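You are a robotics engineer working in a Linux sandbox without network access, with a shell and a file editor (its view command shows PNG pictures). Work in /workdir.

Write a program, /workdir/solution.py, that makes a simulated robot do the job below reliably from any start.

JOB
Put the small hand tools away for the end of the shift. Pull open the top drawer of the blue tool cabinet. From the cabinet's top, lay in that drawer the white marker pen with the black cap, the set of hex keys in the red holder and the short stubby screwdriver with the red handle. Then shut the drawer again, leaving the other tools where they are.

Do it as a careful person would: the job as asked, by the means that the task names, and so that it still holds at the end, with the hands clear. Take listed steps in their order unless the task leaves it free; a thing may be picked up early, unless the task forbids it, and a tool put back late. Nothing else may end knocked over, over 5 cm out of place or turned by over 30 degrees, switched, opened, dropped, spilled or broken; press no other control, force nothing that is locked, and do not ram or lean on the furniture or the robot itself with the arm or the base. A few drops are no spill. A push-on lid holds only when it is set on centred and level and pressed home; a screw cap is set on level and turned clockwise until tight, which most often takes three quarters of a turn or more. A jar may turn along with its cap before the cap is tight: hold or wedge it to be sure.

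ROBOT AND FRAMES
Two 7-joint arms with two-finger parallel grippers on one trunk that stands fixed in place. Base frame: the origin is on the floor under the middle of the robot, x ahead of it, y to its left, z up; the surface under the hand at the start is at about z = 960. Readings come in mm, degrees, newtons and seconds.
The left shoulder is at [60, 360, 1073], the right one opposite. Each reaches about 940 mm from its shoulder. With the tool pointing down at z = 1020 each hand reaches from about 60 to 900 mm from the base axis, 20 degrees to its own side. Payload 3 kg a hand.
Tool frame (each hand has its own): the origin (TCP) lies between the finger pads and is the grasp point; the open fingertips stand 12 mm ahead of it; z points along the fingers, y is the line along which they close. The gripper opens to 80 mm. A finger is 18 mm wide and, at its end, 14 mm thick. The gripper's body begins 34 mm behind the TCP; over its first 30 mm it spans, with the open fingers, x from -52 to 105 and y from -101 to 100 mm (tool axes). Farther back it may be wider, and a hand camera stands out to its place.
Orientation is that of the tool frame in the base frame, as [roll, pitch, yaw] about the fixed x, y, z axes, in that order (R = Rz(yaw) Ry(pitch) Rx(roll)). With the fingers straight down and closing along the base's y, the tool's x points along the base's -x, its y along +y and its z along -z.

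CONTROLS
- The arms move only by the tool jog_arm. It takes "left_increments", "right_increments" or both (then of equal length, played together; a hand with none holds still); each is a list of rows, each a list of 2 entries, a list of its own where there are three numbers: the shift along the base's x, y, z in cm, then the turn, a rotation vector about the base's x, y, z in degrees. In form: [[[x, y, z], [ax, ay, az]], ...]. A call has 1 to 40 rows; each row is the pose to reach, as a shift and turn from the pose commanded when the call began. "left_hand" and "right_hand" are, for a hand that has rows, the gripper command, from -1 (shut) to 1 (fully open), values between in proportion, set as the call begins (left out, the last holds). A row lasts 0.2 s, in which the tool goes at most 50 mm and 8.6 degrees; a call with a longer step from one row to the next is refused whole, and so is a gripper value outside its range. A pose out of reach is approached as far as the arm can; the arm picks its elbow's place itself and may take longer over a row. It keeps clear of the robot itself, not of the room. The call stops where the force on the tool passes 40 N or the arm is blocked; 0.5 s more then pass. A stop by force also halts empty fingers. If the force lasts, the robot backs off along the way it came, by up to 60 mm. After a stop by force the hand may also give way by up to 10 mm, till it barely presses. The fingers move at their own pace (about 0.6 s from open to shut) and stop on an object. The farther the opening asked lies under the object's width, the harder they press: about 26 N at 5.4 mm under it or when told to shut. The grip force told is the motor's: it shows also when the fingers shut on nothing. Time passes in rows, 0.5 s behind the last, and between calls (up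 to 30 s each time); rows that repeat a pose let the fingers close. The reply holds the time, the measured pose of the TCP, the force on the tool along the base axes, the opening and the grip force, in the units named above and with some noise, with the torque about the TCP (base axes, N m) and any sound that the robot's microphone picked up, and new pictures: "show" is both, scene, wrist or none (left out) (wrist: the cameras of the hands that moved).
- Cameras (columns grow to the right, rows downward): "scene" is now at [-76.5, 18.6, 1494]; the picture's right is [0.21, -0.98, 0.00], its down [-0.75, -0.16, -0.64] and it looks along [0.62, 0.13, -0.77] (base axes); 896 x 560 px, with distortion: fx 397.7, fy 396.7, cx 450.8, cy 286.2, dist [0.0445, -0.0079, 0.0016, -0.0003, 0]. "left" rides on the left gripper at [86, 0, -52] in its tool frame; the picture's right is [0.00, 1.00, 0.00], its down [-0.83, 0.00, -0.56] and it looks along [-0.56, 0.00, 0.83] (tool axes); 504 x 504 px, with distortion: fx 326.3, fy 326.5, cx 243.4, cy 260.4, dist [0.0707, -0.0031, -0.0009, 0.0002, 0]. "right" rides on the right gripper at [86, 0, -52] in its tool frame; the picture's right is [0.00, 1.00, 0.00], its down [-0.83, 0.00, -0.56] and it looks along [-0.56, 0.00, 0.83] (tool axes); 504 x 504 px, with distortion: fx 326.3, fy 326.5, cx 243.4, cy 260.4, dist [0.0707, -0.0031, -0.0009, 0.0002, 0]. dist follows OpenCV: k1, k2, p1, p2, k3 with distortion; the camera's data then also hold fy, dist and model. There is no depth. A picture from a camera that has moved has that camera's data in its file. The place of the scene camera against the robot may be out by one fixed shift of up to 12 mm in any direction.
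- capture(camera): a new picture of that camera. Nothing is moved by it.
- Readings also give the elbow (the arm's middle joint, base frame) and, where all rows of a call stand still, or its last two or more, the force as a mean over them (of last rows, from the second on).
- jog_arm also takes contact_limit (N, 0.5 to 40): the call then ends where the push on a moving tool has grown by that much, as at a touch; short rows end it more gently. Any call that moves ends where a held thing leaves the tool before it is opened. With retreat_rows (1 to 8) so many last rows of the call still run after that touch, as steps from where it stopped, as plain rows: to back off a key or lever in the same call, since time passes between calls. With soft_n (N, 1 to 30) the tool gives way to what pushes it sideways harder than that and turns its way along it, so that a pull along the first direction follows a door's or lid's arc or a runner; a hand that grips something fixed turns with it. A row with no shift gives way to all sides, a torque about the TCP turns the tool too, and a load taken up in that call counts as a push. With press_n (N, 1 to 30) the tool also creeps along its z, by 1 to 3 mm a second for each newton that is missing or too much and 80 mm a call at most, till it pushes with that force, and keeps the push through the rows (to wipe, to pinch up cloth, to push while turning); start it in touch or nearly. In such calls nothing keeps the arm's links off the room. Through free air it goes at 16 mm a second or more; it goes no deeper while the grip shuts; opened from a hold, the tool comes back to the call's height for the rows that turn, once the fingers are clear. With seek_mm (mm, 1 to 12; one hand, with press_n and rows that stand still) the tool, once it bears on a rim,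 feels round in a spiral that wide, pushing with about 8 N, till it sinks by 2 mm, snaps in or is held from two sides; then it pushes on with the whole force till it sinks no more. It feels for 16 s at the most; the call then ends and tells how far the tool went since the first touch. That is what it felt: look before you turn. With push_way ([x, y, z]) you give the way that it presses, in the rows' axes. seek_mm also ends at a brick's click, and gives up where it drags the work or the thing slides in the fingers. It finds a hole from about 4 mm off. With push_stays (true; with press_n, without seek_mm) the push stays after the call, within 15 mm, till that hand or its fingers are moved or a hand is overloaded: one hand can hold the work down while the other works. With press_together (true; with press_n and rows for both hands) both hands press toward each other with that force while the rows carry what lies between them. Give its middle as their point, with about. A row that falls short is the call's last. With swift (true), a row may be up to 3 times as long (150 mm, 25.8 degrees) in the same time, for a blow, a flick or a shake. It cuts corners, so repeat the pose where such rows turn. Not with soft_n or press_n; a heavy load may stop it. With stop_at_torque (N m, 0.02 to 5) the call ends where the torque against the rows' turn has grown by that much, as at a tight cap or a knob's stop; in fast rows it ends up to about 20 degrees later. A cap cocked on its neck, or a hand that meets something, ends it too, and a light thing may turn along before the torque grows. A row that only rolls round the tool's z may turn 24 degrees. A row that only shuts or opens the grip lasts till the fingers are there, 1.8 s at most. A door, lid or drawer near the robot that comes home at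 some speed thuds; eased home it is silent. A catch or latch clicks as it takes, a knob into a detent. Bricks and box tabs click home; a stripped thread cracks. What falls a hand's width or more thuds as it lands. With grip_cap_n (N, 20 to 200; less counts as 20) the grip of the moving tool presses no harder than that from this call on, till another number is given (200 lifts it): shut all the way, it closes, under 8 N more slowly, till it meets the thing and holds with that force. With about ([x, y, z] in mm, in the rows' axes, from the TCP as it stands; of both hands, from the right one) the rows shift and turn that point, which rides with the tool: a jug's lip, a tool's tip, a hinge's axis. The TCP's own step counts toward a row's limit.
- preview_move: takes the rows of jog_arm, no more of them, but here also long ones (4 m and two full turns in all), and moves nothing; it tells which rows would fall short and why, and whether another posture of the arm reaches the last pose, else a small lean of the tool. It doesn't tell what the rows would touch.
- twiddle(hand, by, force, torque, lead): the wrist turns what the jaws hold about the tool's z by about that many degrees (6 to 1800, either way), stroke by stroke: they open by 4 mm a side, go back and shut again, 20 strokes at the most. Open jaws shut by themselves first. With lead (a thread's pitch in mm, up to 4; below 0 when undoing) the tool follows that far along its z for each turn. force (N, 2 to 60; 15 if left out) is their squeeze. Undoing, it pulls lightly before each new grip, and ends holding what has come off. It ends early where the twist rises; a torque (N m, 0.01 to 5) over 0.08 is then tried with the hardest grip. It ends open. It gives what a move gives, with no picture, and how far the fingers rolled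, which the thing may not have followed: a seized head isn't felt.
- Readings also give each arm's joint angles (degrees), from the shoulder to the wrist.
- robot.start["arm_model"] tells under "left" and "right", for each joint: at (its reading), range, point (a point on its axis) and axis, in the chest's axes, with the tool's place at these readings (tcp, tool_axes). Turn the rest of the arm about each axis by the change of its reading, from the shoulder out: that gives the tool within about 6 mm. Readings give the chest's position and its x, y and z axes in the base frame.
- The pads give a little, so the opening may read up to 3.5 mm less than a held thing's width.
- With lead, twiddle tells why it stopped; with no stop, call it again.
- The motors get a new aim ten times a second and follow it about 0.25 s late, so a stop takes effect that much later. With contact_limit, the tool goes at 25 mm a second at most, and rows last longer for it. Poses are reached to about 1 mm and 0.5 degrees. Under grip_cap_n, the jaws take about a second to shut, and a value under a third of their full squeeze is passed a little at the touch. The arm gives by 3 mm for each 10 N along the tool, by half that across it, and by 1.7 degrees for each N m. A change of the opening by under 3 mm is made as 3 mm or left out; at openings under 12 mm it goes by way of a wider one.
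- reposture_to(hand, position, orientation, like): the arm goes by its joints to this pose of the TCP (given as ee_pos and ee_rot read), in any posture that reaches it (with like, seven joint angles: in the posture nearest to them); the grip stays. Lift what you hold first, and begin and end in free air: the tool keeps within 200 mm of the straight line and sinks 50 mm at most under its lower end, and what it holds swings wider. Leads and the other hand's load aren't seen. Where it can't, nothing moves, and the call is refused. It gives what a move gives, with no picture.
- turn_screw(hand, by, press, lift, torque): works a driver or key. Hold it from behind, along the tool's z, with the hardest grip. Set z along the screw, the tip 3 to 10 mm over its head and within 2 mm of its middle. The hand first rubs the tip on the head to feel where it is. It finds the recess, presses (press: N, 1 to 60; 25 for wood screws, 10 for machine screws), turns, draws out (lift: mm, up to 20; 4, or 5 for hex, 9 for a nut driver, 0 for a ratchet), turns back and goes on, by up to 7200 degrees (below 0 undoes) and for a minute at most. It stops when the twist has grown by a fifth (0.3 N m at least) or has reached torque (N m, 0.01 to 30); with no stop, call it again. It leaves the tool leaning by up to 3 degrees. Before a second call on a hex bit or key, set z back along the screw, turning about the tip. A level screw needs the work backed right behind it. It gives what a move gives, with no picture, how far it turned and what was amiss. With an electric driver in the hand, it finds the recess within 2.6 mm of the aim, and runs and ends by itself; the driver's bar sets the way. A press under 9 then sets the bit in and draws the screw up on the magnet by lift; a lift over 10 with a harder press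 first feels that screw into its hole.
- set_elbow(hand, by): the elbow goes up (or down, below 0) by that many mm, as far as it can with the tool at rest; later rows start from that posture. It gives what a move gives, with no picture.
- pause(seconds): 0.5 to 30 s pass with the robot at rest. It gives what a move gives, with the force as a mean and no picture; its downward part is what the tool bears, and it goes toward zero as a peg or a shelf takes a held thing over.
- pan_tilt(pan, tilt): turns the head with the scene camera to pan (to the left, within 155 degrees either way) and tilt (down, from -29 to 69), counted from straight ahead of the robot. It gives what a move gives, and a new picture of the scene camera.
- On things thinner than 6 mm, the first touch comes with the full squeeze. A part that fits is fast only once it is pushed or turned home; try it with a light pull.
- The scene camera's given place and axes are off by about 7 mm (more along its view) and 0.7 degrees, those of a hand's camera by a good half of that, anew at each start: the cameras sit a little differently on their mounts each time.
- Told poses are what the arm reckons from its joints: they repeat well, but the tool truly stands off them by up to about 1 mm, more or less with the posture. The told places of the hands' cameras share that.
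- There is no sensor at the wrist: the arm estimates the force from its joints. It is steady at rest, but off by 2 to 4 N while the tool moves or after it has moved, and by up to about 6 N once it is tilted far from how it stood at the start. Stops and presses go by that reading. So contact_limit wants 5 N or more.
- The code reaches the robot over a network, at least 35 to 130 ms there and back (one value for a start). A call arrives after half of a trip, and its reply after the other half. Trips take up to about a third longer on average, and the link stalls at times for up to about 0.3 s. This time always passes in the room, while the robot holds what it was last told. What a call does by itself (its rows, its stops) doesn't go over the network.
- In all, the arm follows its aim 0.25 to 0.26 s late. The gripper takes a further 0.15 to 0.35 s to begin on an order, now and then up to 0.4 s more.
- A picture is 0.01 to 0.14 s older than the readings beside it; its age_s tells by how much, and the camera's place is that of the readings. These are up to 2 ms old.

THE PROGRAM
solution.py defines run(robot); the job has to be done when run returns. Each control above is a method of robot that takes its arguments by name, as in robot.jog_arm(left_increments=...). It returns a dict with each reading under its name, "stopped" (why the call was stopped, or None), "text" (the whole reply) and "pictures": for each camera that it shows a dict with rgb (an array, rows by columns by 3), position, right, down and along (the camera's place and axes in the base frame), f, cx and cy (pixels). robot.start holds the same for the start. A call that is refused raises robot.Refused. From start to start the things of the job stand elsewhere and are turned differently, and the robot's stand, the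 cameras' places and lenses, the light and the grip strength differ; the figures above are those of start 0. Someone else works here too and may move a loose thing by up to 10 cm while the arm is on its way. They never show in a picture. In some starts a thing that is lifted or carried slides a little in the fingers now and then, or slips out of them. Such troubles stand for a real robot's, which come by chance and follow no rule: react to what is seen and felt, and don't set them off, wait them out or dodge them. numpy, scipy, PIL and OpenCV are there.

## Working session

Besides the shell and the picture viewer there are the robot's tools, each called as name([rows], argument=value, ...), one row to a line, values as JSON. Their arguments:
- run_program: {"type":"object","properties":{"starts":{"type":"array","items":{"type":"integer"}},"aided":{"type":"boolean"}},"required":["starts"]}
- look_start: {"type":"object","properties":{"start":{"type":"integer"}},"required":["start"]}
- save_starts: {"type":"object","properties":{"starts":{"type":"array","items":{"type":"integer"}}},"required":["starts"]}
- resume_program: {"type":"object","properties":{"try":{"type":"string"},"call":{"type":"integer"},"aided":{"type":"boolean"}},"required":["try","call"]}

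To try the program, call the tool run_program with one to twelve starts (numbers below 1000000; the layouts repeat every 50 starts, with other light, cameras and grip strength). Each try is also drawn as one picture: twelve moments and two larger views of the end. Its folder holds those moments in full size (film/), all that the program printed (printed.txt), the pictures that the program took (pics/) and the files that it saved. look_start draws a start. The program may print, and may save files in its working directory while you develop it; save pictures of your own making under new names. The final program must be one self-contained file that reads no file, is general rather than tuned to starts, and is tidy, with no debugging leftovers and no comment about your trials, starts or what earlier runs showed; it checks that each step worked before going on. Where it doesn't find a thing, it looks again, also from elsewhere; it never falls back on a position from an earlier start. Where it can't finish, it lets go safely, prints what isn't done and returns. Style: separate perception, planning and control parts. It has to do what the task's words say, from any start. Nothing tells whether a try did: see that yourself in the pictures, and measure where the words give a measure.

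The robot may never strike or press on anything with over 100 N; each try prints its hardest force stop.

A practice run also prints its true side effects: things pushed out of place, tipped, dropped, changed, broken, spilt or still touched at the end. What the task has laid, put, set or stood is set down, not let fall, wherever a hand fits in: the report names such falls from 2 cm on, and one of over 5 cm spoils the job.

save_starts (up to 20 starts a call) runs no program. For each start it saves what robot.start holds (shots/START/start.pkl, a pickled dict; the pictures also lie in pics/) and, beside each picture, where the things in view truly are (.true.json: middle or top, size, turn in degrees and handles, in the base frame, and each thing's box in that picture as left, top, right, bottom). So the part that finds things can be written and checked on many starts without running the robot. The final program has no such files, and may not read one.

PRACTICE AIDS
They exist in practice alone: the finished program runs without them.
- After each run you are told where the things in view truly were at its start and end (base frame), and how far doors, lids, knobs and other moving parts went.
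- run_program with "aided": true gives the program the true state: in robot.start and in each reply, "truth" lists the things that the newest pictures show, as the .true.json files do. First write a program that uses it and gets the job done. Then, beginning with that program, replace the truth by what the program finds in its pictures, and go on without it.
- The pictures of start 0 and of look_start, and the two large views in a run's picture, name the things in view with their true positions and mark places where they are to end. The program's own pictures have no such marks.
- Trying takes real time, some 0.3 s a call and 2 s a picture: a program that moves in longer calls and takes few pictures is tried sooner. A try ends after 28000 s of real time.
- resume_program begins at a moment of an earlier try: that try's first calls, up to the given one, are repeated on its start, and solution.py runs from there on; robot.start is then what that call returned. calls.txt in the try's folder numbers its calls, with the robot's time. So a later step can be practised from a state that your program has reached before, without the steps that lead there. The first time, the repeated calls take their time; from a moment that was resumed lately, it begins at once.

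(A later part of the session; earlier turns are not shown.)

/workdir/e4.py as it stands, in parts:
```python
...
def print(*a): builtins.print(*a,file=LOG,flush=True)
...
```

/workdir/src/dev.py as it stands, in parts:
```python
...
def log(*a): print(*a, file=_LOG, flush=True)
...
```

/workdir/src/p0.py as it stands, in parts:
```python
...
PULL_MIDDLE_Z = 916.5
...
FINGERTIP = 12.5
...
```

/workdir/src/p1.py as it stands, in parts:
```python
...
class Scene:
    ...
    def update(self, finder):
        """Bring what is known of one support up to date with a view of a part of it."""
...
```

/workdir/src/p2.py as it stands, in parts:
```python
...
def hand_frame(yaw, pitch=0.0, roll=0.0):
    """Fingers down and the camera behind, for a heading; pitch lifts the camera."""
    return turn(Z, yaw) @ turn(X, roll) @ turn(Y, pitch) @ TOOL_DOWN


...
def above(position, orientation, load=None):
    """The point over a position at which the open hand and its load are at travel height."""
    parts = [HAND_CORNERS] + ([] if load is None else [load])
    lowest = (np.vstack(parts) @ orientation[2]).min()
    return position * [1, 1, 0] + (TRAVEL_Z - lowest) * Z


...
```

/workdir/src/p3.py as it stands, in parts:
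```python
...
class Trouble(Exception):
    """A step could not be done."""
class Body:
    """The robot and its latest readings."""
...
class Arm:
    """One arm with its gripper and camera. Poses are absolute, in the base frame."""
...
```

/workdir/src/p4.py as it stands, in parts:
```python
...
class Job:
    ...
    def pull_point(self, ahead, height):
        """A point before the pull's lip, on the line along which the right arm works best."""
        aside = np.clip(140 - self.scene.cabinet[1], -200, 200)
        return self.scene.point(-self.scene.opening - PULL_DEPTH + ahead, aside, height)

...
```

```bash
cd /workdir; cat src/p3.py src/p4.py src/dev.py build.sh lg.sh
```

```text
# ======================================================================================
# Control
# ======================================================================================

ROWS_PER_CALL = 22
FREE_STEP = 40.0  # per row
CARRY_STEP = 24.0
TOUCH_STEP = 5.0
GENTLE_STEP = 2.0


class Trouble(Exception):
    """A step could not be done."""


class Body:
    """The robot and its latest readings."""

    def __init__(self, robot):
        self.robot = robot
        self.readings = dict(robot.start)

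    def call(self, control, **arguments):
        reply = getattr(self.robot, control)(**arguments)
        self.readings.update(reply)
        return reply

    def head_view(self, pan, tilt):
        return View(self.call("pan_tilt", pan=pan, tilt=tilt)["pictures"]["scene"])


class Arm:
    """One arm with its gripper and camera. Poses are absolute, in the base frame."""

    def __init__(self, body, side):
        self.body, self.side = body, side
        start = body.readings
        shoulder = np.array(start["arm_model"][side]["point"][0]) @ start["chest axes"]
        self.reach = Reach(side, shoulder + start["chest position"])
        self.aim = self.pose
        self.camera_offsets = []

    def reading(self, name):
        return self.body.readings[f"{self.side}_{name}"]

    @property
    def pose(self):
        return (np.array(self.reading("ee_pos")),
                Rotation.from_euler("xyz", self.reading("ee_rot"), degrees=True).as_matrix())

    @property
    def width(self):
        return self.reading("grip_width")

    def is_at(self, position, orientation):
        actual, turned = self.pose
        return np.linalg.norm(actual - position) < 3.5 and angle_between(turned, orientation) < 3

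    def follow(self, poses, opening=None, **options):
        """Go through poses, one to a row. True if the hand got to the last one."""
        poses = poses + poses[-1:]
        if opening is not None:
            options[f"{self.side}_hand"] = float(np.clip(2 * opening / OPEN_WIDTH - 1, -1, 1))
        for first in range(0, len(poses), ROWS_PER_CALL):
            part = poses[first:first + ROWS_PER_CALL]
            options[f"{self.side}_increments"] = [
                [((position - self.aim[0]) / 10).tolist(),
                 Rotation.from_matrix(orientation @ self.aim[1].T).as_rotvec(degrees=True).tolist()]
                for position, orientation in part]
            stopped = self.body.call("jog_arm", **options)["stopped"]
            if stopped or not self.is_at(*part[-1]):
                self.aim = self.pose
                return False
            self.aim = part[-1]
        return True

    def slide(self, position, step=FREE_STEP, **options):
        """Go straight to a position without turning."""
        start, orientation = self.aim
        way = np.asarray(position) - start
        return self.follow([(start + share * way, orientation)
                            for share in eased(np.linalg.norm(way) / step)], **options)

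    def rise(self, load=None):
        """Go straight up to travel height."""
        top = above(*self.aim, load)
        return top[2] < self.aim[0][2] + 1 or self.slide(top, FREE_STEP if load is None else CARRY_STEP)

    def travel(self, position, orientation, load=None, opening=None):
        """Go to a pose at or over travel height, never sinking below that on the way."""
        if not self.rise(load):
            return False
        poses = self.reach.path(self.aim, (position, orientation),
                                FREE_STEP if load is None else CARRY_STEP)
        return self.follow([(np.maximum(point, above(point, turned, load)), turned)
                            for point, turned in poses], opening)

    def set_opening(self, opening):
        """Move the fingers and wait until they stand still."""
        for _ in range(4):
            before = self.width
            self.follow([self.aim] * 3, opening)
            if abs(self.width - opening) < 1 or abs(self.width - before) < 0.5:
                break

    def reposture(self, position, orientation, joints):
        angles = Rotation.from_matrix(orientation).as_euler("xyz", degrees=True)
        self.body.call("reposture_to", hand=self.side, position=position.tolist(),
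                       orientation=angles.tolist(), like=list(joints))
        arrived = self.is_at(position, orientation)
        self.aim = (position, orientation) if arrived else self.pose
        return arrived

    def view(self):
        """A picture from the hand, its camera's place corrected and the fingers left out."""
        picture = self.body.call("capture", camera=self.side)["pictures"][self.side]
        position, orientation = self.pose
        if len(self.camera_offsets) < 5 and self.width > OPEN_WIDTH - 2:
            offset = camera_offset(View(picture), position, orientation, self.width)
            if offset is not None:
                self.camera_offsets.append(offset)
        offset = np.median(self.camera_offsets, axis=0) if self.camera_offsets else np.zeros(3)
        view = View(picture, orientation @ offset)
        view.cover_fingers(position, orientation, self.width)
        return view


# ======================================================================================
# The job
# ======================================================================================

HEAD_ANGLES = ((8, 52), (-10, 45), (25, 45), (0, 62))
AWKWARD = 5.0  # a grasp that costs more is worth shifting the tool for
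PULL_SLANT = 10.0  # of the level hand against the drawer's runners
PULL_POSTURE = (45, -8, 30, 139, -112, 64, 48)
DOWN_POSTURE = (45, -20, 0, 130, 0, 80, 45)
PUSH_PITCH = -30.0


class Job:
    def __init__(self, robot):
        self.body = Body(robot)
        self.arms = {side: Arm(self.body, side) for side in ("left", "right")}
        self.reaches = [arm.reach for arm in self.arms.values()]
        self.scene = None
        self.carrying = None  # the arm and its load
        self.laid = set()
        self.drawer_shut = True

    # Looking

    def park(self, arm):
        position = arm.reach.shoulder + [360, -200 * arm.reach.sign, 170]
        if not arm.is_at(position, TOOL_DOWN) and not arm.travel(position, TOOL_DOWN, opening=OPEN_WIDTH):
            raise Trouble(f"the {arm.side} arm could not be moved aside")

    def use(self, side):
        """The arm on that side, with the other one out of its way."""
        self.park(self.arms["left" if side == "right" else "right"])
        return self.arms[side]

    def survey_views(self, depth=230.0, aside=264.0, height=1240.0):
        """A picture of the top from each side."""
        views = []
        for arm in self.arms.values():
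            orientation = hand_frame(self.scene.cabinet[2] + 90 * arm.reach.sign)
            position = self.scene.point(depth, -aside * arm.reach.sign, height)
            arm.travel(arm.reach.pulled_in(position, orientation), orientation, opening=OPEN_WIDTH)
            views.append(arm.view())
        return views

    def locate_cabinet(self):
        for attempt, angles in enumerate(HEAD_ANGLES):
            if attempt:
                for arm in self.arms.values():
                    self.park(arm)
            guess = find_cabinet(self.body.head_view(*angles))
            if guess is not None:
                self.scene = Scene(guess)
                views = self.survey_views()
                self.scene.cabinet = refine_cabinet(views, guess)
                if self.scene.cabinet is not None:
                    self.scene.survey(views)
                    return
        raise Trouble("the blue cabinet was not found")

    def look_into_drawer(self, side):
        arm = self.use(side)
        orientation = hand_frame(self.scene.cabinet[2])
        arm.travel(self.scene.point(45 - self.scene.opening, 0, 1170), orientation, opening=OPEN_WIDTH)
        view = arm.view()
        opening = drawer_opening(view, self.scene.cabinet)
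        if opening is not None:
            self.scene.opening = opening
            self.scene.update(self.scene.drawer_finder(view))
        return opening

    def seek(self, name):
        """Look for a thing from one place after another, until it is found."""
        for standpoint in ((230, 264, 1240), None, (330, 200, 1180), (120, 200, 1200)):
            if name in self.scene.things:
                return
            if standpoint is None:
                self.look_into_drawer("right")
            else:
                self.scene.survey(self.survey_views(*standpoint))
        if name not in self.scene.things:
            raise Trouble(f"the {name} was not found")

    # The drawer

    def pull_point(self, ahead, height):
        """A point before the pull's lip, on the line along which the right arm works best."""
        aside = np.clip(140 - self.scene.cabinet[1], -200, 200)
        return self.scene.point(-self.scene.opening - PULL_DEPTH + ahead, aside, height)

    def open_drawer(self):
        """Pinch the pull from above and below, and draw the drawer out as far as there is room."""
        arm = self.use("right")
        down = hand_frame(self.scene.cabinet[2])
        level = turn(Z, self.scene.cabinet[2] + PULL_SLANT - 90) @ turn(X, -90)
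        wanted = min(250.0, self.scene.cabinet[0] - PULL_DEPTH - 155)
        for depth in (5, 12, 0):
            if not (arm.travel(self.pull_point(-60, 1150), down, opening=56)
                    and arm.reposture(self.pull_point(-60, 1140), level, PULL_POSTURE)):
                raise Trouble("the hand could not be brought before the drawer")
            at_pull = (arm.slide(self.pull_point(-45, PULL_MIDDLE_Z))
                       and arm.slide(self.pull_point(depth, PULL_MIDDLE_Z), TOUCH_STEP, contact_limit=10))
            if at_pull:
                arm.set_opening(0)
            if at_pull and abs(arm.width - PULL_HEIGHT) < 5:
                self.drawer_shut = False
                start, outward = arm.aim[0], -turn(Z, self.scene.cabinet[2])[:, 0]
                arm.slide(start + 20 * outward, TOUCH_STEP)
                arm.slide(start + (wanted - self.scene.opening) * outward, 16)
                self.scene.opening += (arm.pose[0] - start) @ outward
            arm.set_opening(56)
            arm.slide(self.pull_point(-22, PULL_MIDDLE_Z), 10)
            if not (arm.slide(self.pull_point(-22, 1140))
                    and arm.reposture(self.pull_point(80, 1150), down, DOWN_POSTURE)):
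                raise Trouble("the hand could not be taken away from the pull")
            if self.look_into_drawer("right") is None:
                self.scene.opening = 0.0
            if self.scene.opening > wanted - 25:
                return
        raise Trouble("the drawer did not come open")

    def shut_drawer(self):
        """Push the pull with shut fingertips until the drawer stands against its stop."""
        arm = self.use("right")
        orientation = hand_frame(self.scene.cabinet[2], PUSH_PITCH)
        tip = orientation @ [-9, 0, FINGERTIP]
        start = self.pull_point(-22, PULL_MIDDLE_Z) - tip
        home = self.pull_point(self.scene.opening, PULL_MIDDLE_Z) - tip
        inward = turn(Z, self.scene.cabinet[2])[:, 0]
        if not (arm.travel(above(start, orientation), orientation, opening=0)
                and arm.slide(start + 40 * Z) and arm.slide(start, TOUCH_STEP, contact_limit=10)):
            raise Trouble("the hand could not be brought before the open drawer")
        arm.slide(start + 35 * inward, TOUCH_STEP)
        arm.slide(home - 30 * inward, 12)
        for force in (12, 22):
            at_stop = not arm.slide(home + 20 * inward, GENTLE_STEP, contact_limit=force)
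        self.scene.opening = max((home - arm.pose[0]) @ inward, 0.0)
        self.drawer_shut = at_stop and self.scene.opening < 10
        arm.slide(arm.aim[0] - 40 * inward, 15)
        arm.rise()
        if not self.drawer_shut:
            raise Trouble("the drawer did not shut")

    # The tools

    def plan(self, name, present, failed):
        """A grasp, and None; or a loose grasp, and the way to push the tool first."""
        grasp = plan_grasp(self.scene, name, self.reaches, present, failed)
        if grasp is None or grasp.cost > AWKWARD:
            to_beat = np.inf if grasp is None else grasp.cost - 2.5
            return plan_shift(self.scene, name, self.reaches, to_beat, present, failed) or (grasp, None)
        return grasp, None

    def look_down(self, arm, name):
        view = arm.view()
        if self.scene.things[name].in_drawer:
            self.scene.update(self.scene.drawer_finder(view))
        else:
            self.scene.cabinet = nudge_cabinet(view, self.scene.cabinet)
            self.scene.update(self.scene.top_finder(view))

    def hover(self, name, failed):
        """Bring a hand over a tool and plan from there, until plan and picture agree."""
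        present = None
        for _ in range(6):
            if name not in self.scene.things:
                self.seek(name)
                present = None
            grasp, push = self.plan(name, present, failed)
            if grasp is None:
                raise Trouble(f"no hand can get at the {name}")
            if (present and present.side == grasp.side
                    and np.linalg.norm(present.position - grasp.position) < 30
                    and angle_between(present.orientation, grasp.orientation) < 20):
                return grasp, push
            arm, present = self.use(grasp.side), grasp
            if not arm.travel(above(grasp.position, grasp.orientation), grasp.orientation,
                              opening=OPEN_WIDTH):
                failed.append(grasp)
                present = None
            self.look_down(arm, name)
        raise Trouble(f"the {name} could not be sighted from above")

    def pick_up(self, name, failed):
        """One try at taking a tool, or at making it easier to take. True if it is in the hand."""
        grasp, push = self.hover(name, failed)
        arm, thing = self.arms[grasp.side], self.scene.things[name]
        width = thing.shape.hold.width
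        arrived = arm.travel(above(grasp.position, grasp.orientation), grasp.orientation)
        arm.set_opening(grasp.opening)
        if arrived:
            arm.slide(grasp.position, TOUCH_STEP, contact_limit=8)
        if np.linalg.norm(arm.pose[0] - grasp.position) > 3:
            failed.append(grasp)
        elif push is not None:
            arm.set_opening(width + 4)
            arm.slide(grasp.position + push, 3, contact_limit=10)
            thing.pose = thing.pose + (arm.pose[0] - grasp.position) * [1, 1, 0]
            arm.set_opening(width + 12)
        else:
            arm.set_opening(0)
            load = Load.gripped(thing, *arm.pose)
            if -8 < arm.width - width < 22 and arm.slide(arm.aim[0] + 8 * Z, GENTLE_STEP):
                del self.scene.things[name]
                self.carrying = arm, load
                if self.still_held(name) and arm.rise(load.outline()):
                    return self.still_held(name)
                if self.still_held(name):
                    return True
            failed.append(grasp)
            arm.set_opening(grasp.opening)
        arm.rise()
        return False

    def still_held(self, name):
        if self.carrying:
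            arm, load = self.carrying
            if arm.width < load.shape.hold.width - 9:
                self.carrying = None
        return self.carrying is not None

    def lower(self, arm, position):
        """Lower the load until it bears on something. True if that is at the expected height."""
        arm.slide(position + 60 * Z, CARRY_STEP / 2)
        arm.slide(position + 12 * Z, TOUCH_STEP, contact_limit=8)
        for force in (6, 12):
            arm.slide(position - 5 * Z, GENTLE_STEP, contact_limit=force)
            if arm.pose[0][2] < position[2] + 4:
                return True
        return arm.pose[0][2] < position[2] + 22

    def lay_down(self, name):
        """Carry the held tool to the drawer and set it on the floor. False if it is lost."""
        arm, load = self.carrying
        outline, failed = load.outline(), []
        for _ in range(4):
            spot = plan_laying(self.scene, load, arm.reach, failed)
            if spot is None:
                break
            over = above(spot.position, spot.orientation, outline)
            edge = over + (self.scene.opening / 2 + 40) * turn(Z, self.scene.cabinet[2])[:, 0]
            arrived = all(arm.travel(point, spot.orientation, outline) and self.still_held(name)
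                          for point in ([over] if failed else [edge, over]))
            settled = arrived and self.lower(arm, spot.position)
            if not self.still_held(name):
                arm.rise()
                return False
            if settled:
                self.scene.things[name] = load.lying(*arm.pose, DRAWER_FLOOR_Z)
                arm.set_opening(spot.opening)
                self.carrying = None
                arm.slide(arm.aim[0] + 40 * Z, 10)
                return True
            failed.append(spot)
        raise Trouble(f"the {name} could not be laid in the drawer")

    def put_away(self, name):
        failed = []
        for _ in range(8):
            if self.pick_up(name, failed):
                side = self.carrying[0].side
                if self.lay_down(name):
                    self.look_into_drawer(side)
                    self.seek(name)
                    if self.scene.things[name].in_drawer:
                        self.laid.add(name)
                        return
        raise Trouble(f"the {name} could not be brought to the drawer")

    def do(self):
        self.locate_cabinet()
        self.open_drawer()
        for name in WANTED:
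            self.put_away(name)
        self.shut_drawer()
        self.park(self.arms["right"])


def run(robot):
    job = Job(robot)
    try:
        job.do()
    except (Trouble, robot.Refused) as trouble:
        print(f"Not done: {trouble}.")


# ---- development harness
import time as _time, pickle as _pickle, traceback as _tb
_LOG = open('log.txt', 'w')
_T = {}
_N = [0]
def log(*a): print(*a, file=_LOG, flush=True)
def _r(v, n=0): return np.round(np.asarray(v, float), n).tolist() if n else np.round(np.asarray(v, float)).astype(int).tolist()
_call = Body.call
def call(self, control, **a):
    try: r = _call(self, control, **a)
    except Exception as e:
        log('REFUSED', control, e); raise
    _N[0] += 1
    for t in r.get('truth', None) or []: _T[t['name']] = t
    R = self.readings
    side = a.get('hand') or ('left' if 'left_increments' in a else 'right')
    if control in ('jog_arm', 'reposture_to'):
        extra = [l for l in r['text'].split('\n') if l and 'joints allow' not in l and not l.startswith(('left_', 'right_', 'clock', 'chest', 'head', 'truth'))]
        log(f"  #{_N[0]} t{R['clock']} {side[0]} n{len(a.get(side + '_increments', []))} {_r(R[side + '_ee_pos'], 1)} {_r(R[side + '_ee_rot'])} F{_r(R[side + '_force'])} w{R[side + '_grip_width']} q{_r(R[side + '_joint angles'])}",
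            'cl%s' % a['contact_limit'] if 'contact_limit' in a else '', 'STOP ' + str(r['stopped']) if r['stopped'] else '', ' / '.join(extra)[:200] if not r['stopped'] else '')
    else: log(f"  #{_N[0]} {control}", a.get('camera', ''))
    return r
Body.call = call
_view = Arm.view
def view(self):
    v = _view(self); v.meta = dict(picture=self.body.readings['pictures'][self.side], n=_N[0], side=self.side, pose=self.pose, width=self.width, position=v.position.copy())
    return v
Arm.view = view
_REC = []
def _seeing(kind):
    f0 = getattr(Scene, kind)
    def g(self, arg):
        views, support = (arg, MAT_Z) if kind == 'survey' else ([arg.view], arg.support)
        before = {n: (SHAPES[n].index(t.shape), t.pose.copy(), t.support, t.match) for n, t in self.things.items()}
        t0 = _time.time(); f0(self, arg); o = []
        for n in SHAPES:
            f = self.things.get(n)
            if f is None: o.append(n[:4] + ':-'); continue
            if f.support != support or f.seen < 0.05: continue
            if n in _T:
                e = f.pose - [*_T[n]['centre'][:2], _T[n]['yaw']]; e[2] = wrapped(e[2]); o.append(f"{n[:4]} e{_r(e)} m{f.match:.2f} s{f.seen:.1f}")
            else: o.append(f"{n[:4]} {_r(f.pose)} m{f.match:.2f} s{f.seen:.1f}")
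        log('SEE%d' % len(_REC), kind, 'top' if support == MAT_Z else 'drawer %.0f' % self.opening, ' | '.join(o), '%.1fs' % (_time.time() - t0), 'cab', _r(self.cabinet, 1))
        _REC.append(dict(kind=kind, views=[v.meta for v in views], cabinet=self.cabinet, opening=self.opening, support=support, before=before, truth=dict(_T)))
        _pickle.dump(_REC, open('rec.pkl', 'wb'))
    setattr(Scene, kind, g)
_seeing('survey'); _seeing('update')
def _traced(cls, name, fmt=None):
    f = getattr(cls, name)
    def g(self, *a, **k):
        if fmt is None: log(name.upper(), *[x for x in a if isinstance(x, str)])
        r = f(self, *a, **k)
        if fmt: log(name.upper(), fmt(self, a, r))
        return r
    setattr(cls, name, g)
def _desc(self, a, r):
    g, push = r
    if g is None: return 'NONE'
    t = self.scene.things[a[0]]
    p, ro, y = Rotation.from_matrix(turn(Z, -t.pose[2]) @ g.orientation @ TOOL_DOWN.T).as_euler('yxz', degrees=True)
    return f"{g.side} c{g.cost:.1f} p{p:.0f} r{ro:.0f} k{(y + 90) % 180 - 90:.0f} gap{(g.opening - t.shape.hold.width) / 2:.0f} at{_r(g.position, 1)} push{None if push is None else _r(push)}"
_traced(Job, 'plan', _desc)
for _n in ('open_drawer', 'shut_drawer', 'put_away', 'lay_down', 'seek'): _traced(Job, _n)
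def _cab(self, a, r):
    t = _T.get('top tool cabinet drawer')
    return f"{_r(self.scene.cabinet, 1)} true {t and [t['centre'][0] - 130, t['centre'][1]]} cams {[_r(x.camera_offsets, 1) for x in self.arms.values()]}"
_traced(Job, 'locate_cabinet', _cab)
_run = run
def run(robot):
    for t in robot.start.get('truth', None) or []: _T[t['name']] = t
    try: _run(robot)
    except Exception:
        log(_tb.format_exc()); raise
cd /workdir; cat src/p0.py src/p1.py src/p2.py src/p3.py src/p4.py > solution.py
[ "$1" = final ] || cat src/dev.py >> solution.py
python -m py_compile solution.py
# usage: lg.sh RUN [from-pattern] : compact log
L=$(ls -d /workdir/runs/$(printf %03d $1)_*)/log.txt
sed -n "/${2:-.}/,\$p" $L | sed 's/ q\[[^]]*\]//; s/ t[0-9.]* / /; s/, /,/g; s/  */ /g' | grep -v capture | cut -c1-${3:-200}
```

```bash
cd /workdir; sed -n 60,108p src/p1.py; cat e4.py | head -60; tail -3 runs/015_start0/calls.txt | cut -c1-200
```

```text
        u, v, ahead = self.pixels(points)
        if ahead.sum() < 3:
            return
        hull = cv2.convexHull(np.c_[u, v][ahead].round().astype(np.int32))
        distance = np.median(np.linalg.norm(points - self.position, axis=1))
        cv2.fillConvexPoly(self.free, hull, 0)
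        cv2.polylines(self.free, [hull], True, 0, int(2 * margin * self.matrix[0, 0] / distance) + 1)

    def cover_fingers(self, position, orientation, opening):
        for box in FINGER_BOXES:
            for finger in np.split(both_fingers(grid(*box), opening), 2):
                self.cover(finger @ orientation.T + position, 6)

    def looks(self, support, ground):
        """How much each pixel has each look, given the dark support's height and brightness."""
        red, green, blue = self.rgb.transpose(2, 0, 1)
        top, bottom = self.rgb.max(axis=2), self.rgb.min(axis=2)
        warmth = (green - blue) / (red + 10)
        looks = np.zeros((PLAIN, *red.shape), np.float32)
        looks[RED] = ramp((red - green - 0.5 * np.maximum(blue - red, 0)) / (red + 20)
                          - 2.5 * np.maximum(warmth - 0.03, 0), 0.08, 0.24)
        looks[BLUE] = self.blueness * ramp(top / ground, 1.2, 1.8)
        span = int(30 * self.matrix[0, 0] / max(self.position[2] - support, 60)) | 1
        around = cv2.morphologyEx(cv2.blur(bottom, (3, 3)), cv2.MORPH_OPEN, np.ones((span, span), np.uint8))
        lift = bottom / (np.clip(around, 0.6 * ground, 2.5 * ground) + 3)
        looks[WHITE] = ((0.8 * ramp(lift, 1.15, 1.5) + 0.2 * ramp(lift, 1.7, 2.3))
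                        * ramp(bottom / (top + 1), 0.5, 0.65))
        looks[WOOD] = (ramp(warmth, 0.05, 0.13) * ramp((red - green) / (red + 10), 0.0, 0.06)
                       * ramp(red / ground, 1.2, 1.7) * (1 - looks[RED]))
        leafy = ramp((green - red) / (green + 10), 0.15, 0.3) * ramp(top / ground, 1.1, 1.6)
        looks[KEYS] = np.maximum.reduce([looks[BLUE], looks[WHITE], leafy,
                                         ramp(warmth, 0.2, 0.35) * ramp(top / ground, 1.2, 1.8)])
        return looks


def camera_offset(view, position, orientation, opening):
    """How far a hand's camera sits off its told place (tool axes), judged by the finger pads.

    None if the pads' edges don't show clearly.
    """
    lines = [np.linspace(start, end, int(1.4 * np.linalg.norm(np.subtract(start, end))))[1:-1]
             for start, end, _ in PAD_EDGES]
    edge = np.vstack(lines)
    to_light = np.repeat([way for _, _, way in PAD_EDGES], [len(line) for line in lines], axis=0)
    shade = np.log(view.grey + 8)

    def score(shifts, bands):
        contrast = 0.0
        for band in bands:
import builtins
LOG=open('log.txt','w')
def print(*a): builtins.print(*a,file=LOG,flush=True)
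def run(robot):
    A=Arm(robot,'right')
    def touch(p,dz):
        A.go(p,DOWN,grip=-1);A.go(np.array(p)-[0,0,dz],DOWN,contact_limit=6,step=2);A.last=robot.pause(seconds=.5);A.rep();A.go(p,DOWN)
    A.go([500,-270,1050],DOWN,grip=-1)
    touch([500,-270,1000],40)
    touch([438,-270,1000],40)
    touch([560,-338,1000],40)
    A.go([450,-100,1050],DOWN)
    A.go([418,-100,1050],DOWN)
    A.go([300,-50,1050],DOWN)
76 178.4 s jog_arm
77 178.4 s capture
78 180.6 s jog_arm
```

```bash
cd /workdir; cat src/p0.py src/p1.py src/p2.py src/p3.py > solution.py; cat >> solution.py <<'EOF'
def run(robot):
    import re
    LOG=open('log.txt','w')
    body=Body(robot); arm=Arm(body,'right')
    for pitch in (-30,-20,-12):
      for y in (100,60,20,-20,-60,-100,-140):
        o=hand_frame(0,pitch)
        tip=o@[-9,0,FINGERTIP]
        s=np.array([133,y,PULL_MIDDLE_Z])-tip
        pts=[above(s,o),s+60*Z,s,s+[100,0,0],s+[320,0,0]]
        rows=[[((p-arm.aim[0])/10).tolist(),Rotation.from_matrix(o@arm.aim[1].T).as_rotvec(degrees=True).tolist()] for p in pts]
        r=robot.preview_move(right_increments=rows)
        print(pitch,y,r['text'][:300].replace('\n',' / '),file=LOG,flush=True)
EOF
```

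```text
(no output)
```

resume_program(try="runs/015_start0", call=77)

```text
start 0: the program ran to its end; ended at 179 s after 21 calls; force stops 0; side effects: none; picture: runs/016_start0/film.png
truly, at the start (base frame, mm): top tool cabinet drawer middle [571.0, 0.0, 872.0], slid to 0.0 (shut 0.0, open 375.0); marker pen middle [495.0, -148.0, 969.0], turned 73.0 degrees; hex key set middle [769.0, -87.0, 974.0], turned -72.0 degrees; stubby screwdriver middle [635.0, -200.0, 976.0], turned -95.0 degrees; wire brush middle [488.0, 76.0, 980.0], turned -83.0 degrees; spirit level middle [646.0, 99.0, 986.0], turned -83.0 degrees; hex key middle [509.0, 298.0, 962.0], turned 7.0 degrees; flat screwdriver middle [755.0, 143.0, 975.0], turned -95.0 degrees; second tool cabinet drawer middle [571.0, 0.0, 779.0], slid to 0.0 (shut 0.0, open 375.0)
truly, at the end (base frame, mm): top tool cabinet drawer middle [326.0, 0.0, 872.0], slid to 245.7 (shut 0.0, open 375.0); marker pen middle [313.0, -3.0, 861.0], turned 0.0 degrees; top tool cabinet drawer inside top [415.0, 0.0, 852.0], turned -90.0 degrees; hex key set middle [295.0, 68.0, 866.0], turned 0.0 degrees; stubby screwdriver middle [335.0, -85.0, 869.0], turned 179.0 degrees; wire brush middle [488.0, 76.0, 980.0], turned -83.0 degrees; hex key middle [509.0, 298.0, 962.0], turned 7.0 degrees
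truly, parts that move: top tool cabinet drawer slides from 0 (shut) to 375 (open) mm: 0 at the start, 0 to 245.7 on the way, 245.7 at the end; second tool cabinet drawer slides from 0 (shut) to 375 (open) mm: 0 at the start, 0 to 0 on the way, 0 at the end; third tool cabinet drawer slides from 0 (shut) to 375 (open) mm: 0 at the start, 0 to 0 on the way, 0 at the end; fourth tool cabinet drawer slides from 0 (shut) to 375 (open) mm: 0 at the start, 0 to 0 on the way, 0 at the end
```

```bash
cd /workdir; cat $(ls -d runs/* | tail -1)/log.txt
```

```text
-30 100 every row is in reach
-30 60 every row is in reach
-30 20 every row is in reach
-30 -20 every row is in reach
-30 -60 every row is in reach
-30 -100 every row is in reach
-30 -140 right hand would fall short: row 2, 3, 4, 5 (row 2: joint 4, 7 at its end (1 is at the shoulder); short by 45.0 mm and 0.0 degrees; another posture of the arm reaches the last pose)
-20 100 every row is in reach
-20 60 every row is in reach
-20 20 every row is in reach
-20 -20 every row is in reach
-20 -60 every row is in reach
-20 -100 every row is in reach
-20 -140 right hand would fall short: row 2, 3, 4, 5 (row 2: joint 4, 7 at its end (1 is at the shoulder); short by 32.0 mm and 0.0 degrees; another posture of the arm reaches the last pose)
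-12 100 every row is in reach
-12 60 every row is in reach
-12 20 every row is in reach
-12 -20 every row is in reach
-12 -60 every row is in reach
-12 -100 every row is in reach
-12 -140 right hand would fall short: row 2, 3, 4 (row 2: joint 2, 4 at its end (1 is at the shoulder); short by 11.0 mm and 0.0 degrees; another posture of the arm reaches the last pose)
```

```bash
cd /workdir; python - <<'EOF'
import re
p=open('src/p3.py').read()
p=p.replace('''        reply = getattr(self.robot, control)(**arguments)
        self.readings.update(reply)''','''        try:
            reply = getattr(self.robot, control)(**arguments)
        except self.robot.Refused as refusal:
            raise Trouble(f"the robot refused {control} ({refusal})") from refusal
        self.readings.update(reply)''')
open('src/p3.py','w').write(p)
p=open('src/p4.py').read()
p=p.replace("PUSH_PITCH = -30.0\n","PULL_LINE, PUSH_LINE = 140.0, 20.0  # base y at which the right arm has room to work the drawer\nPUSH_PITCH = -20.0\n")
p=p.replace('''    def pull_point(self, ahead, height):
        """A point before the pull's lip, on the line along which the right arm works best."""
        aside = np.clip(140 - self.scene.cabinet[1], -200, 200)''','''    def pull_point(self, ahead, height, line=PULL_LINE):
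        """A point that far past the pull's lip, into the cabinet."""
        aside = np.clip(line - self.scene.cabinet[1], -200, 200)''')
p=p.replace("self.pull_point(-22, PULL_MIDDLE_Z) - tip","self.pull_point(-22, PULL_MIDDLE_Z, PUSH_LINE) - tip").replace("self.pull_point(self.scene.opening, PULL_MIDDLE_Z) - tip","self.pull_point(self.scene.opening, PULL_MIDDLE_Z, PUSH_LINE) - tip")
open('src/p4.py','w').write(p)
EOF
sh build.sh
```

```text
(no output)
```

run_program(starts=[0,1,2,3], aided=true)

```text
start 0: the program ran to its end; ended at 210 s after 87 calls; force stops 0; side effects: none; picture: runs/017_start0/film.png
truly, at the start (base frame, mm): top tool cabinet drawer middle [571.0, 0.0, 872.0], slid to 0.0 (shut 0.0, open 375.0); marker pen middle [495.0, -148.0, 969.0], turned 73.0 degrees; hex key set middle [769.0, -87.0, 974.0], turned -72.0 degrees; stubby screwdriver middle [635.0, -200.0, 976.0], turned -95.0 degrees; wire brush middle [488.0, 76.0, 980.0], turned -83.0 degrees; spirit level middle [646.0, 99.0, 986.0], turned -83.0 degrees; hex key middle [509.0, 298.0, 962.0], turned 7.0 degrees; flat screwdriver middle [755.0, 143.0, 975.0], turned -95.0 degrees; second tool cabinet drawer middle [571.0, 0.0, 779.0], slid to 0.0 (shut 0.0, open 375.0)
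truly, at the end (base frame, mm): top tool cabinet drawer middle [571.0, 0.0, 872.0], slid to -0.0 (shut 0.0, open 375.0); marker pen middle [565.0, -4.0, 861.0], turned 0.0 degrees; hex key set middle [541.0, 81.0, 866.0], turned 0.0 degrees; stubby screwdriver middle [581.0, -89.0, 869.0], turned 179.0 degrees; hex key middle [509.0, 298.0, 962.0], turned 7.0 degrees
truly, parts that move: top tool cabinet drawer slides from 0 (shut) to 375 (open) mm: 0 at the start, 0 to 247 on the way, -0 at the end; second tool cabinet drawer slides from 0 (shut) to 375 (open) mm: 0 at the start, 0 to 0 on the way, 0 at the end; third tool cabinet drawer slides from 0 (shut) to 375 (open) mm: 0 at the start, 0 to 0 on the way, 0 at the end; fourth tool cabinet drawer slides from 0 (shut) to 375 (open) mm: 0 at the start, 0 to 0 on the way, 0 at the end

start 1: the program ran to its end; ended at 262 s after 103 calls; force stops 0; side effects: none; picture: runs/017_start1/film.png
truly, at the start (base frame, mm): top tool cabinet drawer middle [571.0, 50.0, 872.0], slid to 0.0 (shut 0.0, open 375.0); marker pen middle [588.0, 18.0, 969.0], turned -94.0 degrees; hex key set middle [659.0, -202.0, 974.0], turned 66.0 degrees; stubby screwdriver middle [787.0, -4.0, 976.0], turned 1.0 degrees; spirit level middle [688.0, 115.0, 986.0], turned -83.0 degrees; flat screwdriver middle [797.0, 159.0, 975.0], turned -95.0 degrees; hex key middle [509.0, 348.0, 962.0], turned 7.0 degrees; wire brush middle [488.0, 126.0, 980.0], turned -83.0 degrees; second tool cabinet drawer middle [571.0, 50.0, 779.0], slid to 0.0 (shut 0.0, open 375.0)
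truly, at the end (base frame, mm): top tool cabinet drawer middle [571.0, 50.0, 872.0], slid to -0.0 (shut 0.0, open 375.0); marker pen middle [548.0, 47.0, 861.0], turned 0.0 degrees; hex key set middle [612.0, 117.0, 866.0], turned 0.0 degrees; stubby screwdriver middle [561.0, -33.0, 869.0], turned -155.0 degrees; hex key middle [509.0, 348.0, 962.0], turned 7.0 degrees
truly, parts that move: top tool cabinet drawer slides from 0 (shut) to 375 (open) mm: 0 at the start, 0 to 247.8 on the way, -0 at the end; second tool cabinet drawer slides from 0 (shut) to 375 (open) mm: 0 at the start, 0 to 0 on the way, 0 at the end; third tool cabinet drawer slides from 0 (shut) to 375 (open) mm: 0 at the start, 0 to 0 on the way, 0 at the end; fourth tool cabinet drawer slides from 0 (shut) to 375 (open) mm: 0 at the start, 0 to 0 on the way, 0 at the end

start 2: the program ran to its end; ended at 200 s after 81 calls; force stops 0; side effects: none; picture: runs/017_start2/film.png
truly, at the start (base frame, mm): top tool cabinet drawer middle [571.0, 50.0, 872.0], slid to 0.0 (shut 0.0, open 375.0); marker pen middle [718.0, -182.0, 969.0], turned -72.0 degrees; hex key set middle [842.0, -230.0, 974.0], turned -132.0 degrees; stubby screwdriver middle [810.0, 3.0, 976.0], turned -119.0 degrees; spirit level middle [657.0, 149.0, 986.0], turned -83.0 degrees; wire brush middle [488.0, 126.0, 980.0], turned -83.0 degrees; hex key middle [509.0, 348.0, 962.0], turned 7.0 degrees; flat screwdriver middle [766.0, 193.0, 975.0], turned -95.0 degrees
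truly, at the end (base frame, mm): top tool cabinet drawer middle [325.0, 50.0, 872.0], slid to 246.6 (shut 0.0, open 375.0); marker pen middle [311.0, 49.0, 861.0], turned -180.0 degrees; top tool cabinet drawer inside top [414.0, 50.0, 852.0], turned -90.0 degrees; hex key set middle [368.0, 132.0, 866.0], turned -179.0 degrees; stubby screwdriver middle [356.0, -24.0, 869.0], turned 180.0 degrees; wire brush middle [488.0, 126.0, 980.0], turned -83.0 degrees; hex key middle [509.0, 348.0, 962.0], turned 7.0 degrees
truly, parts that move: top tool cabinet drawer slides from 0 (shut) to 375 (open) mm: 0 at the start, 0 to 246.6 on the way, 246.6 at the end; second tool cabinet drawer slides from 0 (shut) to 375 (open) mm: 0 at the start, 0 to 0 on the way, 0 at the end; third tool cabinet drawer slides from 0 (shut) to 375 (open) mm: 0 at the start, 0 to 0 on the way, 0 at the end; fourth tool cabinet drawer slides from 0 (shut) to 375 (open) mm: 0 at the start, 0 to 0 on the way, 0 at the end
Not done: the hand could not be brought before the open drawer.

start 3: the program ran to its end; ended at 222 s after 89 calls; force stops 0; side effects: none; picture: runs/017_start3/film.png
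truly, at the start (base frame, mm): top tool cabinet drawer middle [571.0, 50.0, 872.0], slid to 0.0 (shut 0.0, open 375.0); marker pen middle [525.0, -191.0, 969.0], turned -39.0 degrees; hex key set middle [670.0, -176.0, 974.0], turned 86.0 degrees; stubby screwdriver middle [853.0, -249.0, 976.0], turned -38.0 degrees; spirit level middle [688.0, 118.0, 986.0], turned -83.0 degrees; hex key middle [509.0, 348.0, 962.0], turned 7.0 degrees; flat screwdriver middle [797.0, 162.0, 975.0], turned -95.0 degrees; wire brush middle [488.0, 126.0, 980.0], turned -83.0 degrees; second tool cabinet drawer middle [571.0, 50.0, 779.0], slid to 0.0 (shut 0.0, open 375.0)
truly, at the end (base frame, mm): top tool cabinet drawer middle [571.0, 50.0, 872.0], slid to -0.0 (shut 0.0, open 375.0); marker pen middle [557.0, 50.0, 861.0], turned 0.0 degrees; hex key set middle [600.0, -32.0, 866.0], turned 0.0 degrees; stubby screwdriver middle [531.0, 137.0, 869.0], turned -180.0 degrees; hex key middle [509.0, 348.0, 962.0], turned 7.0 degrees
truly, parts that move: top tool cabinet drawer slides from 0 (shut) to 375 (open) mm: 0 at the start, 0 to 247.6 on the way, -0 at the end; second tool cabinet drawer slides from 0 (shut) to 375 (open) mm: 0 at the start, 0 to 0 on the way, 0 at the end; third tool cabinet drawer slides from 0 (shut) to 375 (open) mm: 0 at the start, 0 to 0 on the way, 0 at the end; fourth tool cabinet drawer slides from 0 (shut) to 375 (open) mm: 0 at the start, 0 to 0 on the way, 0 at the end
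```

```bash
cd /workdir; cat > lg.sh <<'EOF'
# usage: lg.sh RUN START [from-pattern] [width] : compact log
L=/workdir/runs/$(printf %03d $1)_start$2/log.txt
sed -n "/${3:-.}/,\$p" $L | sed 's/ q\[[^]]*\]//; s/ t[0-9.]* / /; s/, /,/g; s/  */ /g; s/STOP stopped in row \([0-9]*\) ([a-z ]*): the force on the tool changed.*/TOUCH\1/' | grep -v capture | cut -c1-${4:-200}
EOF
cat > sm.sh <<'EOF'
# summary of a run: only the named events
for d in /workdir/runs/$(printf %03d $1)_start${2:-*}; do echo "== $d"; grep -v '^  #' $d/log.txt | grep -v '^SEEK' | sed 's/, /,/g; s/ cab .*//; s/ cams .*//' | cut -c1-${3:-170}; grep -E 'out of reach|STOP' $d/log.txt | grep -v 'changed by as much' | cut -c1-300; cat $d/printed.txt; done
EOF
tail -8 runs/017_start2/log.txt | cut -c1-330; sh lg.sh 17 0 SHUT; sh sm.sh 17 1
```

```text
  #77 t194.0 r n7 [379.2, -23.8, 910.9] [180, 28, 180] F[0, 1, 1] w50.8 q[145, 38, -82, 152, 48, 15, 24]   
  #78 t196.0 r n7 [379.3, -23.5, 1047.8] [180, 28, 180] F[0, 2, 0] w50.8 q[164, 49, -111, 148, 39, 39, 24]   
  #79 t198.3 r n8 [245.4, 44.4, 1169.8] [180, 0, -179] F[1, 1, 0] w79.9 q[155, 65, -123, 121, 51, 102, 21]   
  #80 capture right
SEE8 update drawer 245 hex  e[0, 2, 0] m0.86 s1.0 | stub e[1, 4, -2] m0.59 s1.0 | flat:- | mark e[1, 2, 1] m0.78 s1.0 0.0s cab [443.0, 45.5, 0.4]
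SEEK stubby screwdriver
SHUT_DRAWER
  #81 t200.0 r n8 [198.1, 33.8, 1119.3] [180, 8, -180] F[0, 0, 0] w0.0 q[162, 83, -123, 133, 58, 100, 21]   right hand out of reach, approached as far as the arm can: row 4 (row 4: the arm would meet the robot's body; short by 33.0 mm and 4.0 degrees)
SHUT_DRAWER
 #78 r n8 [124.8,19.9,1046.8] [-180,20,180] F[-1,-1,-1] w0.0 
 #79 r n6 [124.7,19.7,965.0] [-180,20,180] F[-2,-2,0] w0.0 
 #80 r n11 [124.7,20.0,924.6] [-180,20,180] F[-2,-2,-1] w0.0 cl10 
 #81 r n11 [158.4,20.4,924.7] [-180,20,-180] F[-5,0,0] w0.0 
 #82 r n20 [361.3,20.1,924.9] [-180,20,180] F[-4,-2,-1] w0.0 
 #83 r n22 [393.9,19.8,925.0] [-180,20,180] F[-2,-2,-2] w0.0 cl12 TOUCH22
 #84 r n12 [393.9,19.8,925.2] [-180,19,-180] F[-5,-3,0] w0.0 cl22 TOUCH6
 #85 r n6 [354.9,20.5,924.7] [-180,20,180] F[0,-1,-1] w0.0 
 #86 r n7 [354.0,19.8,1046.6] [-180,20,-180] F[-1,-2,-1] w0.0 
 #87 r n19 [420.2,-559.4,1242.9] [180,0,180] F[-1,-1,1] w79.9 
== /workdir/runs/017_start1
SEE0 survey top spir e[-3,-1,180] m0.91 s1.0 | wire e[0,5,178] m0.42 s0.9 | hex  e[0,-2,0] m0.91 s1.0 | stub e[-1,-4,0] m0.60 s1.0 | flat e[-1,-1,1] m0.70 s1.0 | mark e[1
LOCATE_CABINET [438.7,47.5,-0.0] true [441.0,50.0]
OPEN_DRAWER
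SEE1 update drawer 246  0.0s
PUT_AWAY marker pen
PLAN left c3.4 p28 r0 k0 gap14 at[586.3,-16.4,976.5] pushNone
SEE2 update top spir e[-3,-1,180] m0.91 s0.2 | wire e[0,5,178] m0.42 s0.1 | mark e[1,-2,0] m0.75 s1.0 0.1s
PLAN left c4.1 p21 r4 k0 gap14 at[586.2,-13.4,977.8] pushNone
LAY_DOWN marker pen
SEE3 update drawer 242 mark e[0,5,1] m0.76 s1.0 0.0s
PUT_AWAY hex key set
PLAN right c1.3 p14 r0 k0 gap14 at[657.3,-207.6,979.4] pushNone
SEE4 update top hex  e[0,1,0] m0.84 s1.0 0.2s
PLAN right c1.3 p14 r0 k0 gap14 at[657.7,-205.1,979.4] pushNone
PLAN right c2.5 p-14 r0 k0 gap14 at[657.7,-205.1,979.4] pushNone
SEE5 update top spir e[-3,-1,180] m0.91 s0.8 | hex  e[0,-1,0] m0.89 s0.6 | stub e[-1,-4,0] m0.60 s0.4 | flat e[-16,-38,-8] m0.67 s0.8 1.1s
PLAN right c2.4 p-14 r0 k0 gap14 at[567.5,-210.3,979.4] pushNone
SEE6 update top spir e[0,-2,180] m0.75 s1.0 | hex  e[0,0,1] m0.88 s1.0 0.8s
PLAN right c2.4 p-14 r0 k0 gap14 at[567.0,-210.1,979.4] pushNone
LAY_DOWN hex key set
SEE7 update drawer 247 hex  e[0,0,0] m0.77 s1.0 | mark e[-1,3,1] m0.77 s1.0 0.0s
PUT_AWAY stubby screwdriver
PLAN left c10.0 p7 r6 k-24 gap14 at[765.5,-7.9,983.0] pushNone
SEE8 update top spir e[0,-2,180] m0.75 s0.4 | stub e[-2,-1,-5] m0.59 s1.0 0.0s
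PLAN left c11.0 p7 r6 k-24 gap14 at[763.8,-2.6,983.0] pushNone
LAY_DOWN stubby screwdriver
SEE9 update drawer 243 hex  e[3,0,0] m0.76 s1.0 | stub e[41,15,174] m0.56 s1.0 | mark e[2,2,0] m0.77 s1.0 0.1s
SHUT_DRAWER
```

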